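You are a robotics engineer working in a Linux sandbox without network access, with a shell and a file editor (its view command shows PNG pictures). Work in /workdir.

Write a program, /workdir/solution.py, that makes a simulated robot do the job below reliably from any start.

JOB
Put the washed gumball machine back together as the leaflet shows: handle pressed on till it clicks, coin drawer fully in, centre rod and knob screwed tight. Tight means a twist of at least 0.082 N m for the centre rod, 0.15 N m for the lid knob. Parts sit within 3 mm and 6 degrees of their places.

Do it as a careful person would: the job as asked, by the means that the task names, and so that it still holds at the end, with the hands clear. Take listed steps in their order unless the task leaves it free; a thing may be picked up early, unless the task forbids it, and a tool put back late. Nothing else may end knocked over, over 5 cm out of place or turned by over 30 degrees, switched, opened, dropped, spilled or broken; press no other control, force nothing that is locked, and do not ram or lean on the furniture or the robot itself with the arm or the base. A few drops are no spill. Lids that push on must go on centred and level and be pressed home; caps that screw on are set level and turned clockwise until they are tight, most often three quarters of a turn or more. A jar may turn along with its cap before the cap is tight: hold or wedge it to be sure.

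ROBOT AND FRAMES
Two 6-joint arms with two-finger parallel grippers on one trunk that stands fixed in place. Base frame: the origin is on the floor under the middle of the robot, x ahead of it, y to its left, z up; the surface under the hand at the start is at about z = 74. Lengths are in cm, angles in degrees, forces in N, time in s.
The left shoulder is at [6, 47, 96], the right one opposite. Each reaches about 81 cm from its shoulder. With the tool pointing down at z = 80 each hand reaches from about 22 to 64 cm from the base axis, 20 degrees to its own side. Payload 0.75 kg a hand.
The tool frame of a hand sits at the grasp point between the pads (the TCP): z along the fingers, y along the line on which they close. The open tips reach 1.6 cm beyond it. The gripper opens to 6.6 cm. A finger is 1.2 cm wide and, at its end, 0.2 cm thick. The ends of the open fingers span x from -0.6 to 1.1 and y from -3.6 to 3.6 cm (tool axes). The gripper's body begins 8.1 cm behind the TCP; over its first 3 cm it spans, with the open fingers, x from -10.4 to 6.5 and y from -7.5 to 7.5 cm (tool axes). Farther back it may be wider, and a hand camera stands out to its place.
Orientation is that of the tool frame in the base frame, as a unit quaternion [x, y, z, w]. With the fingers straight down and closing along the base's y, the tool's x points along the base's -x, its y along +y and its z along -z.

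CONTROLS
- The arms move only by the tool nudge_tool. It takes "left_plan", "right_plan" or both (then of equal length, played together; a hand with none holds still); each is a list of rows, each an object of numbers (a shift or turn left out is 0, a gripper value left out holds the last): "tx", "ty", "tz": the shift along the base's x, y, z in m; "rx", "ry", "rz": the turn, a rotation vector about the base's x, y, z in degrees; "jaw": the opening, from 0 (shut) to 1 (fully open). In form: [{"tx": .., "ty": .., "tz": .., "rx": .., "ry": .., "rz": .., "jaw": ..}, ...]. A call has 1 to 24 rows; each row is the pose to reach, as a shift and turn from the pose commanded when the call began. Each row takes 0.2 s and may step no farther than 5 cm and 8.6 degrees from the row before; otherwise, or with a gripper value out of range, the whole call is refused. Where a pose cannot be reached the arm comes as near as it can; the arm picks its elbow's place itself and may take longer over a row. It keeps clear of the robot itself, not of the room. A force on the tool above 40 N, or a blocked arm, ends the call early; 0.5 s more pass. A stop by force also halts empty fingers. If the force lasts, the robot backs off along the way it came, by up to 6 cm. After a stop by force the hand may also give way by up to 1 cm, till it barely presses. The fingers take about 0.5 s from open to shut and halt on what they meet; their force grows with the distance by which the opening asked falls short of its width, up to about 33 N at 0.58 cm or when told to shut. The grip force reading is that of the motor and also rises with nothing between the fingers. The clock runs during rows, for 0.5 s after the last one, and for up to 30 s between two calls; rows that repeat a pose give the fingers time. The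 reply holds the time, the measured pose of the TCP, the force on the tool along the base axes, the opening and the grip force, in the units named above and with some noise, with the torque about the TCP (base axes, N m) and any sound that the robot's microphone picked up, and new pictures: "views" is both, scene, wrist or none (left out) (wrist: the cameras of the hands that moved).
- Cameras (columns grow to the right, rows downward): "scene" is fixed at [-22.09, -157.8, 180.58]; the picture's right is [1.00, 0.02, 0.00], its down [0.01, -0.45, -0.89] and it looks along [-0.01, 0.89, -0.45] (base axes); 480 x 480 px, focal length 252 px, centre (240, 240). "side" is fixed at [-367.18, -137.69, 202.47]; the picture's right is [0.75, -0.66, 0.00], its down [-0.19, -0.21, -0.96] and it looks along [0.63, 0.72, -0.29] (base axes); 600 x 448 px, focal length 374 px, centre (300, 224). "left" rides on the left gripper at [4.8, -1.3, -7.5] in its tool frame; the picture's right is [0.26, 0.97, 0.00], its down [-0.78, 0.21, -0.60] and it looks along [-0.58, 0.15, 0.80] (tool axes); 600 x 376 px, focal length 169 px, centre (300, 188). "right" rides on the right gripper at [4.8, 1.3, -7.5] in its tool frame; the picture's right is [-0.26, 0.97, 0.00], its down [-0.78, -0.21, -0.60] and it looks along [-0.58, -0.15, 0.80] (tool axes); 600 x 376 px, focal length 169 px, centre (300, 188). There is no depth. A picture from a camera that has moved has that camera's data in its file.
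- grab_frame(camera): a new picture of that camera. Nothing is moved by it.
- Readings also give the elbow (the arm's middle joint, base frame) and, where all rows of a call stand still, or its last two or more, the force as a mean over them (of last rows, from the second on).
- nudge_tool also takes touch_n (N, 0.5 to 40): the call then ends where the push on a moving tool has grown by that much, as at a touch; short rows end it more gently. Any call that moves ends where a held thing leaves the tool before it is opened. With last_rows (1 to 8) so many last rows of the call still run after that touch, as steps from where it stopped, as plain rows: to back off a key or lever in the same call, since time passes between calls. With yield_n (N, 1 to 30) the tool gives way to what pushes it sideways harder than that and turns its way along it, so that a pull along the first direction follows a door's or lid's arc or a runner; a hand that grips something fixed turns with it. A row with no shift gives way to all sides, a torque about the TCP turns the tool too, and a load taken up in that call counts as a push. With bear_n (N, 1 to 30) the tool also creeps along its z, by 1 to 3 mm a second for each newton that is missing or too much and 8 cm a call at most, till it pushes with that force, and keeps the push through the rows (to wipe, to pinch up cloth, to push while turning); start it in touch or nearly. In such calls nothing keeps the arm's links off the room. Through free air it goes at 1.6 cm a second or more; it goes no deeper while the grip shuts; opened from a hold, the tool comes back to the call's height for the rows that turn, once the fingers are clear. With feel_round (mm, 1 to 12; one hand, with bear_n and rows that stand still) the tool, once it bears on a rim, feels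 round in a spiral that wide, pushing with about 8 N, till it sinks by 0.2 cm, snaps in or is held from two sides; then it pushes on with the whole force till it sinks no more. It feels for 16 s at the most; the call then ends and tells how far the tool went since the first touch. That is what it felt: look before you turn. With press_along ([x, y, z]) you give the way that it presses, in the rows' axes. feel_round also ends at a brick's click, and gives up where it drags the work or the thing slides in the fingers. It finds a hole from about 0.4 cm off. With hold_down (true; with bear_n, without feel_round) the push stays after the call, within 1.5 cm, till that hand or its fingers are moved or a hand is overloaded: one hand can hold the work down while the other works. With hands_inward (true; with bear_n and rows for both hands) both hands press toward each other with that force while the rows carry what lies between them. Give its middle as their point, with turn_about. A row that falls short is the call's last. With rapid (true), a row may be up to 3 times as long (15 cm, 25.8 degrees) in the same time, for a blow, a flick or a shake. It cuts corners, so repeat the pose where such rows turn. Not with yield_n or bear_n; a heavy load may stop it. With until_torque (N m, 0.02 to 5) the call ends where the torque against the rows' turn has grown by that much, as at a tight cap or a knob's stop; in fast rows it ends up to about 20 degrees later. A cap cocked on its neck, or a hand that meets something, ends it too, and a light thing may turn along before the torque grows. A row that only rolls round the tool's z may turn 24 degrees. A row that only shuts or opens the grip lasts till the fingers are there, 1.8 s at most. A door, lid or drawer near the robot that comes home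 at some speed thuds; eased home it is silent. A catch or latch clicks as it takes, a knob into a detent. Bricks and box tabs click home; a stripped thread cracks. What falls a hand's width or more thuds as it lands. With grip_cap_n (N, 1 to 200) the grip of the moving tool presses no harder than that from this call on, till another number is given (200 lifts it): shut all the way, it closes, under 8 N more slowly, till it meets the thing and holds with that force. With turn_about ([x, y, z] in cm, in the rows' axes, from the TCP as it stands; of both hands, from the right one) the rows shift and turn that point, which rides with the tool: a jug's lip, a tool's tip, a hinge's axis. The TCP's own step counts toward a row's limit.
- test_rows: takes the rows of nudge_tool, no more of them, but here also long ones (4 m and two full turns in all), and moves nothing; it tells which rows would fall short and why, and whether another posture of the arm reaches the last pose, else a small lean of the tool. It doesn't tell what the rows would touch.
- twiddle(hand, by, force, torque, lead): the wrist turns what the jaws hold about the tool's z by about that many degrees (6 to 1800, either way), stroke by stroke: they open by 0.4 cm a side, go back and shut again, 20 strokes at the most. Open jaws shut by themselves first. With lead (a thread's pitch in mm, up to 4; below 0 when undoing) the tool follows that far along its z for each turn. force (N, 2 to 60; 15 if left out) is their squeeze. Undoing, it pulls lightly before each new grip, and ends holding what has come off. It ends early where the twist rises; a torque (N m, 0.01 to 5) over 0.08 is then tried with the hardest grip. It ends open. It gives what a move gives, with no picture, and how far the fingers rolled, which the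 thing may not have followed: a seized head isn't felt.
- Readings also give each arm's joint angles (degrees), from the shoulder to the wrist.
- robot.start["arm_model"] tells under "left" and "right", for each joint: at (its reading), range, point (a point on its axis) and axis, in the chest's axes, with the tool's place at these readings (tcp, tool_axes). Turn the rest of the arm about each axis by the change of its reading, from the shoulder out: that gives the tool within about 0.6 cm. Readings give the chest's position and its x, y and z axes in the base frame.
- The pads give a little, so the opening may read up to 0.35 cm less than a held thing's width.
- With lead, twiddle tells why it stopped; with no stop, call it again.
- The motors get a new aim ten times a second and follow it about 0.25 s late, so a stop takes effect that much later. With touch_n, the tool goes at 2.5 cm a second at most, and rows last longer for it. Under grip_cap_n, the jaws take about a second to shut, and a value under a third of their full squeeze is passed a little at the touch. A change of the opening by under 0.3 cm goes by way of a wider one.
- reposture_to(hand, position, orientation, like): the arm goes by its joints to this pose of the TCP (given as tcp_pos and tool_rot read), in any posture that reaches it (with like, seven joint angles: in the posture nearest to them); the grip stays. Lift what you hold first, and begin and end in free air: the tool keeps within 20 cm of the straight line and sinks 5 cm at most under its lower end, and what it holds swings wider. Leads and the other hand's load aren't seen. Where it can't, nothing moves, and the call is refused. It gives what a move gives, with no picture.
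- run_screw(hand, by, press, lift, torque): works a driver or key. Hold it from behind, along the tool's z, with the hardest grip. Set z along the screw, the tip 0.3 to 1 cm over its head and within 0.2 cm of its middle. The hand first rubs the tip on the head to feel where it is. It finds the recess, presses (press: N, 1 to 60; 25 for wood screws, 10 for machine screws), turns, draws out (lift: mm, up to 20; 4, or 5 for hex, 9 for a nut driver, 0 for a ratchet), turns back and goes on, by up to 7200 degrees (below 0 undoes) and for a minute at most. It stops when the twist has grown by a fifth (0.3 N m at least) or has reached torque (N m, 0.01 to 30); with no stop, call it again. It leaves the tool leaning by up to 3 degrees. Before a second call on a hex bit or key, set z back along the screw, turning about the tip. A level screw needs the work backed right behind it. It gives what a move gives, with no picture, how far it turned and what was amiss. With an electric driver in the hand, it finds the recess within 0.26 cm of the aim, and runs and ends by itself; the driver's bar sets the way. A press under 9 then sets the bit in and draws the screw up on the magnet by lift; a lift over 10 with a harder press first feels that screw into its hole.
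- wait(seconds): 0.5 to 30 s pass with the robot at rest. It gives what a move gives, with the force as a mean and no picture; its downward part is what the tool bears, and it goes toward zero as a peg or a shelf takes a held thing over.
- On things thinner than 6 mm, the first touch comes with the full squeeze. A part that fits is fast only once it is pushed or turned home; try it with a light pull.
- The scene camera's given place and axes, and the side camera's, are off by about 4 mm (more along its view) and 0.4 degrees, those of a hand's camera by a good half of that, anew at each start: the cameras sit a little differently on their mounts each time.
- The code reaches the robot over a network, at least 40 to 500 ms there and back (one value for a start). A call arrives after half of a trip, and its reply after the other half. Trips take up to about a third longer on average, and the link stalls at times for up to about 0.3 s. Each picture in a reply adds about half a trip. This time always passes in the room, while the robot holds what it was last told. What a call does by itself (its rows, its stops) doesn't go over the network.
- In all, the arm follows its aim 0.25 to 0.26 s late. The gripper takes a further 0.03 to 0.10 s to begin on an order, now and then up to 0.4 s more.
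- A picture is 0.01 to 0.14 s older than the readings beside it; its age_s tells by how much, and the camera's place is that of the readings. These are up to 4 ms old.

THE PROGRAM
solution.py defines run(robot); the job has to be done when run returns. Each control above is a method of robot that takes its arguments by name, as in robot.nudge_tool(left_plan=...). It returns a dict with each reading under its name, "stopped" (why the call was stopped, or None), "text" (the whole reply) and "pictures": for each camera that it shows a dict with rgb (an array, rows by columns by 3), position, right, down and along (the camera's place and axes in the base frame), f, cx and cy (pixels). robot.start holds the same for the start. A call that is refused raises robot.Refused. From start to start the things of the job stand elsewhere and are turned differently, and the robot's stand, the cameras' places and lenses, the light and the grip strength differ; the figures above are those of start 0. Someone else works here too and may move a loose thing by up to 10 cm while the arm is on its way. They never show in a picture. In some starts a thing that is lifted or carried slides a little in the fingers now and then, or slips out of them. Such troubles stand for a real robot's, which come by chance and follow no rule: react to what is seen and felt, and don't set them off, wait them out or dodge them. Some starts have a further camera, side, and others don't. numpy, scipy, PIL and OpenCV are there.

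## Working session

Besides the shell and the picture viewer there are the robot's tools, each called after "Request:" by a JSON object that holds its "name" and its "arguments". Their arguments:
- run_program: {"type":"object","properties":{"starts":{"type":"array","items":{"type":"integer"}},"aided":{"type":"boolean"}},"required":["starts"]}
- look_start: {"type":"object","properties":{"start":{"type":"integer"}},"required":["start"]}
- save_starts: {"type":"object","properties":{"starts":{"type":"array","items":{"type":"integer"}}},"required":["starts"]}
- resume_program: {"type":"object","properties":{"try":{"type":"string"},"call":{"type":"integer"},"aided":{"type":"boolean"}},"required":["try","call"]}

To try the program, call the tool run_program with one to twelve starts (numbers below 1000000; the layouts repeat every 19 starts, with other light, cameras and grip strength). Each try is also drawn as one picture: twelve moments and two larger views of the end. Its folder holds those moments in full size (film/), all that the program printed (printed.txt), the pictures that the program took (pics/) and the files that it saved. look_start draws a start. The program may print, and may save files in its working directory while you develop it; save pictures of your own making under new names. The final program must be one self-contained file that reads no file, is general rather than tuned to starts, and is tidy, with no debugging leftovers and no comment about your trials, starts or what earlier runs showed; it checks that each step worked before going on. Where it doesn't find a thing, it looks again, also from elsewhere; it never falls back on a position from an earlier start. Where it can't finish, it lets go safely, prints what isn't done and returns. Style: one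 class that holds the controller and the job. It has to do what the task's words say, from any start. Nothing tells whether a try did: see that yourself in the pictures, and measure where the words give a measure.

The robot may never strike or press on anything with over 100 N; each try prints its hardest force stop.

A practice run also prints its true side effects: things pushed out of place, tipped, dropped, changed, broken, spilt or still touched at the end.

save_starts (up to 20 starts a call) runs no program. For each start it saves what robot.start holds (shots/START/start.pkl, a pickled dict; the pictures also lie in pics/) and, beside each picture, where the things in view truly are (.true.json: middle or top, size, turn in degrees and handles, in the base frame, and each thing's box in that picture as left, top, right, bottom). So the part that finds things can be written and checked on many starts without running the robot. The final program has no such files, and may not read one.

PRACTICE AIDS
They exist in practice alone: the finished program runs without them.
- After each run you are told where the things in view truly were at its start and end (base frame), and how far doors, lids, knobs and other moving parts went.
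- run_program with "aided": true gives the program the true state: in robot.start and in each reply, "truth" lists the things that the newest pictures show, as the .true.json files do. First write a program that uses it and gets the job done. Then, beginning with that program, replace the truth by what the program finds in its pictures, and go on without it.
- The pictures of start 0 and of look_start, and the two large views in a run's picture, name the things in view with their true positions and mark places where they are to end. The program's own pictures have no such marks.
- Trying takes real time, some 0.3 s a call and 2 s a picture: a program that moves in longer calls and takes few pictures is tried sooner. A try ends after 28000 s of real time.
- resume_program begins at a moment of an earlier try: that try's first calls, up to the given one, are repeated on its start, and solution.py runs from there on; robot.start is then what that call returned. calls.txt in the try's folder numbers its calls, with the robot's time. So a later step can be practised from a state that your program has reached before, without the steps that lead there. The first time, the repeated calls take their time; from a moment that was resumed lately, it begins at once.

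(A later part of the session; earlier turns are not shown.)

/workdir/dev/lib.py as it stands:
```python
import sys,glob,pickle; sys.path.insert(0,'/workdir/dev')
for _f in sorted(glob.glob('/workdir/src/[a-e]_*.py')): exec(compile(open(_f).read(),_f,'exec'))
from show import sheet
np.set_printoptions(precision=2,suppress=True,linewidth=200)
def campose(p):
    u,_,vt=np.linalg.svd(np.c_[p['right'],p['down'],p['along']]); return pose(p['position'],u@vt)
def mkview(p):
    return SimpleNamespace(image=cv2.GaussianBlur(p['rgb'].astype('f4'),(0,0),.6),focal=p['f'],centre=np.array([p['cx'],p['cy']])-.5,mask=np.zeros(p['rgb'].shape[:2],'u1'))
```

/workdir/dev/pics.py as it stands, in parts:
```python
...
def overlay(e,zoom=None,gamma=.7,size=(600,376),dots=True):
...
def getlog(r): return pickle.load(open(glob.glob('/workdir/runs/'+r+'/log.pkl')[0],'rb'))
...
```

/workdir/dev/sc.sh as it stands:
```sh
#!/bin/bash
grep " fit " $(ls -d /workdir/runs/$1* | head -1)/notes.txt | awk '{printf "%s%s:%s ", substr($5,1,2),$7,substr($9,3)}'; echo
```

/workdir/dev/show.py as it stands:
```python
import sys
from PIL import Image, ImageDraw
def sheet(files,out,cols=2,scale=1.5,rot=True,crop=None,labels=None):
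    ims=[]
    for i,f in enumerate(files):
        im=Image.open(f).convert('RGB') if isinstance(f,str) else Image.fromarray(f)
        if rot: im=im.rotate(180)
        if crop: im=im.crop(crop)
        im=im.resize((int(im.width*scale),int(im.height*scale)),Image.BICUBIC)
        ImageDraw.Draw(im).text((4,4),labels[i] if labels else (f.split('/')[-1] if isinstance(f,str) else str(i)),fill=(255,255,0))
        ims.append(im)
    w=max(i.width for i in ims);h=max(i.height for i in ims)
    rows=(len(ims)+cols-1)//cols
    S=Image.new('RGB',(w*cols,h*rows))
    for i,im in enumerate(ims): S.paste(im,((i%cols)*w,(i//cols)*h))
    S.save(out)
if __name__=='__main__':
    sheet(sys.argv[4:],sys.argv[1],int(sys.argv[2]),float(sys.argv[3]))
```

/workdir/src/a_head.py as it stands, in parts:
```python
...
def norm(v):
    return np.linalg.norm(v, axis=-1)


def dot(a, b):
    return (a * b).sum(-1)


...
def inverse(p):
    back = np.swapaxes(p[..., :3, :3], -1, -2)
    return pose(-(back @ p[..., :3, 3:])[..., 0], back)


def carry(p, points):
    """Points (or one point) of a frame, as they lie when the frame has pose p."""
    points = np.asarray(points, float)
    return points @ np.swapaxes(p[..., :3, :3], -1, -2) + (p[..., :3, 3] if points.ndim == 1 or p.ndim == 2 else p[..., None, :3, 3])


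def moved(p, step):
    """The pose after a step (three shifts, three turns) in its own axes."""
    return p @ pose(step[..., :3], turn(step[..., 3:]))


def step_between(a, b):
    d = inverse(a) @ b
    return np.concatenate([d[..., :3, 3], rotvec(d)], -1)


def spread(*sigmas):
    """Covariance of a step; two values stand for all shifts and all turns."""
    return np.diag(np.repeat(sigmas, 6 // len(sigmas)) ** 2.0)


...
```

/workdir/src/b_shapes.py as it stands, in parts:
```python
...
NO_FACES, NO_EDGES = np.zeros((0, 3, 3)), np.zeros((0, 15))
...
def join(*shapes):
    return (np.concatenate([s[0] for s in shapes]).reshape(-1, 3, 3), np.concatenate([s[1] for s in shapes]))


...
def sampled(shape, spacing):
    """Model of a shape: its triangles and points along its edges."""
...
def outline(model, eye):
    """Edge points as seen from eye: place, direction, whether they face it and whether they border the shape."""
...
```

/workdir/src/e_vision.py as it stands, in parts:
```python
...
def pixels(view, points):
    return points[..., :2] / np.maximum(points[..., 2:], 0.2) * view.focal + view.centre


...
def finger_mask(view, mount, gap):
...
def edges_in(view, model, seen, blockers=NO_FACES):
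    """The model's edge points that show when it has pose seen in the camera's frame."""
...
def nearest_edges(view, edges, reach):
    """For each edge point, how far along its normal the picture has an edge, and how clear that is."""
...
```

View /tmp/a.png

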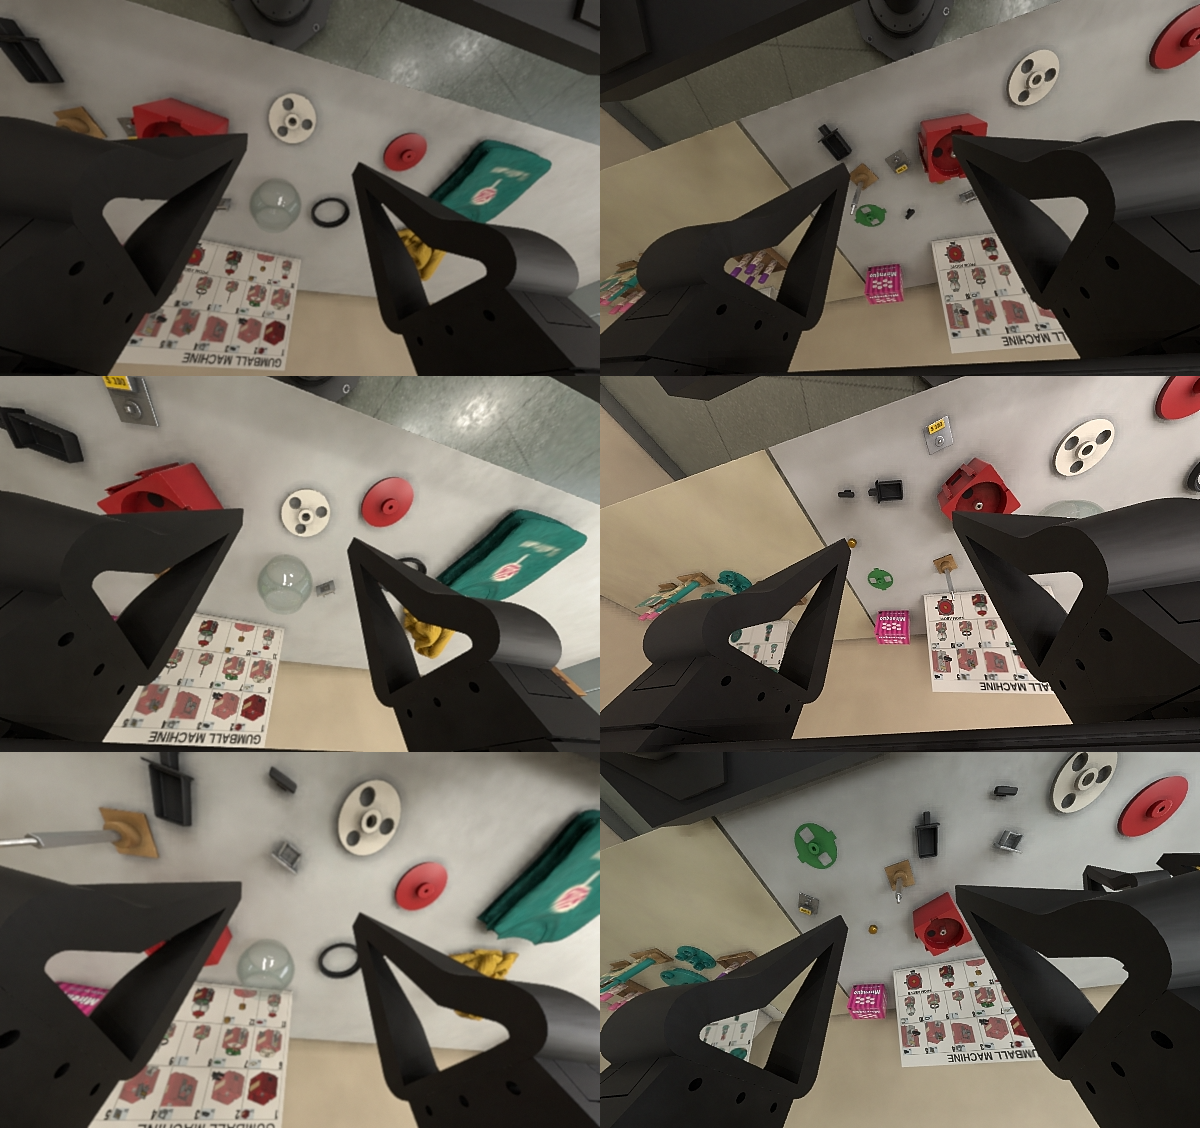

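```bash
cd /workdir && export OMP_NUM_THREADS=1; ls runs/018_start5 | head -20; cat runs/018_start5/printed.txt | head; dev/sc.sh 018_start5 | cut -c1-1800; cat dev/measure.py
```

```text
calls.txt
cp_chute.pkl
cp_drawer.pkl
cp_plate.pkl
film
film.png
log.pkl
notes.txt
pics
printed.txt
solution.py
EXC RuntimeError('no free way for the right arm')
ot-1:87 ot-1:88 bo0:81 bo1:78 bo2:77 bo3:81 bo4:76 bo5:71 bo6:75 bo7:79 bo8:77 bo9:73 bo10:75 bo11:72 bo12:80 dr13:71 dr14:70 dr15:80 dr16:72 bo16:76 dr17:67 bo17:73 dr18:69 bo18:71 dr19:71 bo19:74 dr20:70 bo20:79 dr21:69 bo21:76 dr22:69 bo22:77 dr23:69 bo23:75 dr24:69 bo24:75 dr25:71 bo25:77 dr26:70 bo26:76 dr27:69 bo27:74 dr28:69 bo28:77 dr29:70 bo29:75 dr30:69 bo30:78 dr31:70 bo31:77 dr32:72 bo32:78 dr33:72 bo33:74 dr34:71 bo34:68 dr35:67 bo35:74 dr36:62 bo36:66 dr37:71 bo37:66 ch39:67 ch40:65 ch41:86 ch42:88 ch43:71 ch44:67 ch45:69 ch46:84 ch47:78 ch48:67 ch49:71 ch50:73 ch51:77 ch52:74 ch53:74 ch54:71 ch55:73 ch56:74 ch57:70 ma57:76 ch58:71 ma58:74 ch59:41 ma59:66 ch60:53 ma60:66 ch61:59 ma61:63 ch62:40 ma62:54 ch63:54 ma63:56 ch64:55 ma64:54 pl66:77 pl67:79 pl68:80 pl69:74 pl70:77 pl71:83 pl72:81 pl73:82 pl74:65 ma74:64 pl75:59 ma75:66 pl76:73 ma76:59 pl77:70 ma77:68 pl78:69 ma78:64 pl79:69 ma79:54 pl80:61 ma80:52 pl81:64 ma81:54 ha83:95 ha84:94 ha85:90 
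# offline: joint fit of shape parameters and camera poses
import sys; sys.path.insert(0,'/workdir/dev')
exec(open('/workdir/src/a_head.py').read()); exec(open('/workdir/src/b_shapes.py').read())
import pickle
from show import sheet
np.set_printoptions(precision=2,suppress=True,linewidth=200)
def load(*runs):
    L=[]
    for r in runs: L+=pickle.load(open(f'/workdir/runs/{r}/log.pkl','rb'))
    return L
def campose(p):
    M=np.c_[p['right'],p['down'],p['along']]; u,_,vt=np.linalg.svd(M); return pose(p['position'],u@vt)
F=169.1; C0=np.array([299.5,187.5])
def pix(P): return P[...,:2]/P[...,2:]*F+C0
def edges_in(model,T,mask=None):
    p,t,out,facing,border=outline(model,inverse(T)[:3,3])
    P=carry(T,p); uv=pix(P); d=unit(pix(P+.01*t@T[:3,:3].T)-uv); n=np.c_[-d[:,1],d[:,0]]
    ok=facing&(P[:,2]>1)&(uv[:,0]>3)&(uv[:,0]<596)&(uv[:,1]>3)&(uv[:,1]<372)
    i=np.flatnonzero(ok); ok[i]=~hidden(P[i],carry(T,model['faces']),.06+np.maximum(model['rounding'][i],0)*2.2)
    if mask is not None:
        i=np.flatnonzero(ok); ok[i]=~mask[uv[i,1].astype(int),uv[i,0].astype(int)]
    return p,uv,n,ok
def find(img,uv,n,R,g0=3):
    s=np.arange(-R-3,R+3.01,.5); t=np.c_[n[:,1],-n[:,0]]; prof=0
    for k in (-1.5,-.5,.5,1.5):
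        q=(uv+k*t)[:,None]+s[None,:,None]*n[:,None]
        prof=prof+cv2.remap(img,q[...,0].astype('f4'),q[...,1].astype('f4'),cv2.INTER_CUBIC,borderMode=cv2.BORDER_REPLICATE)/4
    g=norm(prof[:,2:]-prof[:,:-2])/1.73; s=s[1:-1]
    mx=cv2.dilate(g,np.ones((1,9),np.uint8))
    pk=(g>=cv2.dilate(g,np.ones((1,3),np.uint8)))&(g>.45*mx); pk[:,:4]=pk[:,-4:]=False
    sc=pk*g/(g+g0*2)*np.exp(-.5*(s/(R*.6))**2); j=sc.argmax(1).clip(1,len(s)-2); r=np.arange(len(j))
    a,b,c=g[r,j-1],g[r,j],g[r,j+1]
    return s[j]+.25*(a-c)/np.minimum(a-2*b+c,-1e-6),pk[r,j]*b**2/(b**2+g0**2)
def fingermask(hand):
    m=np.zeros((376,600),np.uint8)
    P=[np.array([(0,376),(0,290),(10,225),(50,200),(150,205),(245,158),(256,175),(222,340),(200,376)]),np.array([(350,128),(600,112),(600,376),(470,376),(445,320),(350,160)])]
    for p in P: cv2.fillPoly(m,[p if hand=='right' else p*[-1,1]+[600,0]],1)
    return cv2.dilate(m,np.ones((15,15)))>0
def jointfit(build,par,free,views,spacing=.3,radii=(8,6,4,3,2,2,1.5,1.5),prior=(2,2,2,10,10,10),sig=.3,verbose=True):
    par=dict(par); p0=dict(par); count=sampled(build(par),spacing)['count']; K=len(free)
    for R in radii:
        m=sampled(build(par),count); mk=[sampled(build({**par,k:par[k]+1e-3}),count) for k in free]
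        n=K+6*len(views); H=np.zeros((n,n)); b=np.zeros(n); st=[]
        for vi,v in enumerate(views):
            T=v['T']; p,uv,nn,ok=edges_in(m,T,v['mask']); i=np.flatnonzero(ok)
            sl=slice(K+6*vi,K+6*vi+6); W=np.diag(1/np.array(prior,float)**2); H[sl,sl]+=W; b[sl]+=W@step_between(T,v['T0'])
            if len(i)<5: st.append((0,0,0)); continue
            d,w=find(v['img'],uv[i],nn[i],R); J=np.zeros((len(i),n)); eye=inverse(T)[:3,3]
            for k in range(K): J[:,k]=((pix(carry(T,outline(mk[k],eye)[0][i]))-uv[i])*nn[i]).sum(1)/1e-3
            for k in range(6): J[:,K+6*vi+k]=((pix(carry(moved(T,np.eye(6)[k]*1e-3),p[i]))-uv[i])*nn[i]).sum(1)/1e-3
            J[np.abs(J).max(1)>400]=0
            st.append((len(i),np.mean(w*(np.abs(d)<1)),np.median(np.abs(d[w>.5])) if (w>.5).any() else 0))
            w=w/(1+(d/(R*.35))**2)/.25; H+=J.T@(J*w[:,None]); b+=J.T@(w*d)
        for k,key in enumerate(free): H[k,k]+=1/sig**2; b[k]+=(p0[key]-par[key])/sig**2
        x=np.linalg.solve(H,b); sd=np.sqrt(np.diag(np.linalg.inv(H)))
        for k,key in enumerate(free): par[key]+=x[k]
        for vi,v in enumerate(views): v['T']=moved(v['T'],x[K+6*vi:K+6*vi+6])
    if verbose:
        print(' '.join('%s=%.3f(%.3f)'%(k,par[k],sd[i]) for i,k in enumerate(free))); print(' '.join('%d/%.2f/%.2f'%s for s in st))
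    return par
def coarse(model,v,sig=(.7,.7,.7,3,3,3),R=30):
    rng=np.random.default_rng(0)
    for rep in range(2):
        T=v['T']; p,uv,n,ok=edges_in(model,T,v['mask']); i=np.flatnonzero(ok)[::2]
        if len(i)<5: return
        J=np.stack([((pix(carry(moved(T,np.eye(6)[k]*1e-3),p[i]))-uv[i])*n[i]).sum(1)/1e-3 for k in range(6)],1)
        s=np.arange(-R,R+1.); prof=0
        for k in (-3,-1.5,0,1.5,3):
            q=(uv[i]+k*np.c_[n[i,1],-n[i,0]])[:,None]+s[None,:,None]*n[i][:,None]
            prof=prof+cv2.remap(v['img'],q[...,0].astype('f4'),q[...,1].astype('f4'),cv2.INTER_LINEAR,borderMode=cv2.BORDER_REPLICATE)/5
        g=norm(np.gradient(prof,axis=1))/1.73; g=g**2/(g**2+64)
        xs=rng.normal(size=(8000,6))*sig
        for bl,sc in ((3,.3),(2,.15),(1.3,.08),(.8,.04),(.6,.02)):
            G=cv2.GaussianBlur(cv2.dilate(g,np.ones((1,int(bl)*2+1))),(0,0),sigmaX=bl,sigmaY=.01)
            S=G[np.arange(len(i)),np.clip(np.round(xs@J.T)+R,0,2*R).astype(int)].mean(1)-.005*((xs/sig)**2).sum(1)
            top=xs[np.argsort(-S)[:60]]; xs=np.r_[top,np.repeat(top,50,0)+rng.normal(size=(3000,6))*sig*sc]
        v['T']=moved(T,top[0]); sig=np.array(sig)*.5
def views_of(L,name,offset,idx=None):
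    V=[]
    for i,(tag,h,p,t,l) in enumerate(L):
        if (tag.startswith(name) if idx is None else i in idx):
            x=[x for x in t if x['name']==name][0]
            W=pose((x['centre'][0],x['centre'][1],74))@spin(Z,x['yaw'])@shift(*offset); T=inverse(campose(p))@W
            V.append(dict(i=i,img=cv2.GaussianBlur(p['rgb'].astype('f4'),(0,0),.6),rgb=p['rgb'],T=T,T0=T,W=W,mask=fingermask(h),hand=h,cam=campose(p),reading=l))
    return V
def overlay(model,V,out,cols=4,size=440,gamma=.7):
    ims=[]
    for v in V:
        p,uv,n,ok=edges_in(model,v['T'],v['mask']); u=uv[ok] if ok.any() else np.array([[0,0],[600,376.]])
        c=(u.min(0)+u.max(0))/2; s=size/((u.max(0)-u.min(0)).max()*1.1+8)
        im=cv2.warpAffine((255*(v['rgb']/255.)**gamma).astype('u1'),np.array([[-s,0,size/2+s*c[0]],[0,-s,size/2+s*c[1]]]),(size,size),flags=cv2.INTER_CUBIC)
        for q in u: cv2.circle(im,tuple(np.round((size/2-s*(q-c))*16).astype(int).tolist()),14,(0,255,255),-1,cv2.LINE_AA,4)
        ims.append(im)
    sheet(ims,out,cols,1,False,labels=[str(v['i']) for v in V])
def ortho(v,o,a,b,ra,rb,s=60,gamma=.7,grid=.5):
    A,B=np.meshgrid(np.arange(ra[0],ra[1],1/s),np.arange(rb[1],rb[0],-1/s))
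    uv=pix(carry(v['T'],np.array(o)+A[...,None]*a+B[...,None]*b)).astype('f4')
    im=(255*(cv2.remap(v['rgb'],uv[...,0],uv[...,1],cv2.INTER_CUBIC)/255.)**gamma).astype('u1')
    for x in np.arange(np.ceil(ra[0]/grid)*grid,ra[1],grid):
        for y in np.arange(np.ceil(rb[0]/grid)*grid,rb[1],grid): cv2.circle(im,(int((x-ra[0])*s),int((rb[1]-y)*s)),1,(0,255,255),-1)
        cv2.putText(im,'%g'%x,(int((x-ra[0])*s)-8,im.shape[0]-3),0,.35,(255,255,0))
    for y in np.arange(np.ceil(rb[0]/grid)*grid,rb[1],grid): cv2.putText(im,'%g'%y,(0,int((rb[1]-y)*s)+4),0,.35,(255,255,0))
    return im
```

```bash
cd /workdir && export OMP_NUM_THREADS=1; python - <<'E'
exec(open('dev/pics.py').read().split("if __name__")[0])
L=getlog('018_start5')['log']
ims=[overlay(L[i],'drawer',.5,(600,500),d) for i in (15,20,33) for d in (0,1)]
sheet([ims[i] for i in (0,2,4,1,3,5)],'/tmp/a.png',3,1,False)
E
```

```text
(no output)
```

View /tmp/a.png

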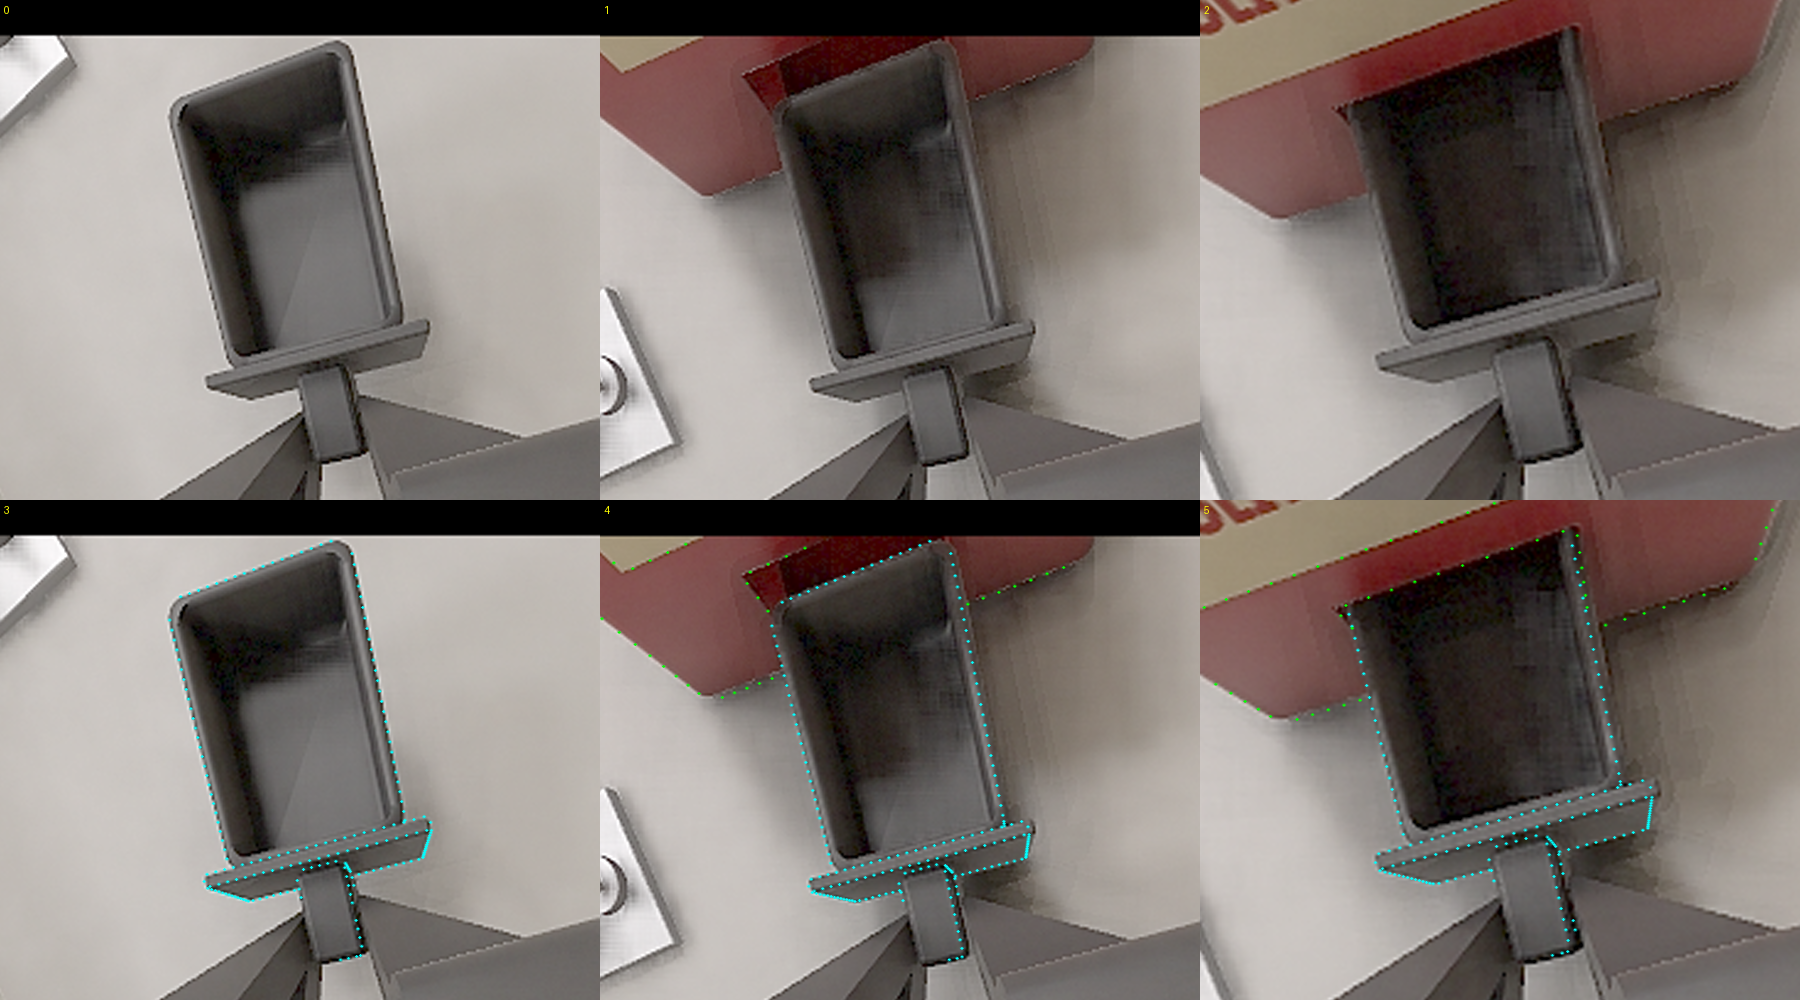

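```bash
cd /workdir && cat > dev/refit.py <<'E'
# offline: joint fit of shape parameters and poses, on logged pictures
exec(open('/workdir/dev/pics.py').read().split("if __name__")[0])
def vw(e):
    rgb=cv2.imdecode(e['rgb'],1)
    v=SimpleNamespace(image=cv2.GaussianBlur(rgb.astype('f4'),(0,0),.6),focal=e['f'],centre=e['centre'],mask=np.zeros(rgb.shape[:2],'u1'),rgb=rgb,e=e)
    v.mask=finger_mask(v,e['mount'],e['gap']); return v
def views(run,name,ids=None):
    V=[]
    for i,e in enumerate(getlog(run)['log']):
        f=[f for f in e['fits'] if f['name']==name]
        if f and (ids is None or i in ids): v=vw(e); v.T=v.T0=f[-1]['seen']; v.i=i; v.bl=NO_FACES; V.append(v)
    return V
def jointfit(build,par,free,V,spacing=.2,radii=(4,3,2,2,1.5,1.5),sig=.2,prior=spread(.3,3)):
    par=dict(par); p0=dict(par); count=sampled(build(par),spacing)['count']; K=len(free); W=np.linalg.inv(prior)
    for R in radii:
        m=sampled(build(par),count); mk=[sampled(build({**par,k:par[k]+1e-3}),count) for k in free]
        n=K+6*len(V); H=np.zeros((n,n)); b=np.zeros(n); st=[]
        for vi,v in enumerate(V):
            sl=slice(K+6*vi,K+6*vi+6); H[sl,sl]+=W; b[sl]+=W@step_between(v.T,v.T0)
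            e=edges_in(v,m,v.T,v.bl)
            if len(e.uv)<8: st.append(0); continue
            eye=inverse(v.T)[:3,3]; alluv=pixels(v,carry(v.T,outline(m,eye)[0])); i=np.array([norm(alluv-u).argmin() for u in e.uv])
            d,w=nearest_edges(v,e,R); J=np.zeros((len(i),n)); J[:,sl]=e.slope
            for k in range(K): J[:,k]=dot(pixels(v,carry(v.T,outline(mk[k],eye)[0][i]))-e.uv,e.normal)/1e-3
            J[np.abs(J).max(1)>400]=0; st.append((w*np.exp(-.5*(d/.7)**2))@e.weight/e.weight.sum())
            w=w*e.weight/(1+(d/(R*.35))**2)/.25; H+=J.T@(J*w[:,None]); b+=J.T@(w*d)
        for k,key in enumerate(free): H[k,k]+=1/sig**2; b[k]+=(p0[key]-par[key])/sig**2
        x=np.linalg.solve(H,b); sd=np.sqrt(np.diag(np.linalg.inv(H)))
        for k,key in enumerate(free): par[key]+=x[k]
        for vi,v in enumerate(V): v.T=moved(v.T,x[K+6*vi:K+6*vi+6])
    print(' '.join('%s=%.3f(%.3f)'%(k,par[k],sd[i]) for i,k in enumerate(free))); print(' '.join('%d:%.2f'%(v.i,s) for v,s in zip(V,st)))
    return par
def show(model,V,cols=3,size=(600,500),gamma=.5,dots=(1,),extra=()):
    ims=[]
    for d in dots:
      for v in V:
        e=dict(v.e,fits=[dict(name='x',uv=edges_in(v,model,v.T,v.bl).uv)]); ims.append(overlay(e,'x',gamma,size,d))
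    sheet(ims,'/tmp/a.png',cols,1,False,labels=[str(v.i) for d in dots for v in V])
def ortho(v,o,a,b,ra,rb,s=60,gamma=.7,grid=.5):
    A,B=np.meshgrid(np.arange(ra[0],ra[1],1/s),np.arange(rb[1],rb[0],-1/s))
    uv=pixels(v,carry(v.T,np.array(o)+A[...,None]*a+B[...,None]*b)).astype('f4')
    im=(255*(cv2.remap(v.rgb,uv[...,0],uv[...,1],cv2.INTER_CUBIC)/255.)**gamma).astype('u1')
    for x in np.arange(np.ceil(ra[0]/grid)*grid,ra[1],grid):
        for y in np.arange(np.ceil(rb[0]/grid)*grid,rb[1],grid): cv2.circle(im,(int((x-ra[0])*s),int((rb[1]-y)*s)),1,(0,255,255),-1)
        cv2.putText(im,'%g'%x,(int((x-ra[0])*s)-8,im.shape[0]-3),0,.35,(255,255,0))
    for y in np.arange(np.ceil(rb[0]/grid)*grid,rb[1],grid): cv2.putText(im,'%g'%y,(0,int((rb[1]-y)*s)+4),0,.35,(255,255,0))
    return im
E
export OMP_NUM_THREADS=1; python - <<'E'
exec(open('dev/refit.py').read())
V=views('018_start5','drawer',[13,14,15,16])
sheet([ortho(v,(0,0,2.19),X,Y,(-4.6,4.6),(-3,3),65,.5) for v in V],'/tmp/a.png',2,1,False)
E
```

```text
(no output)
```

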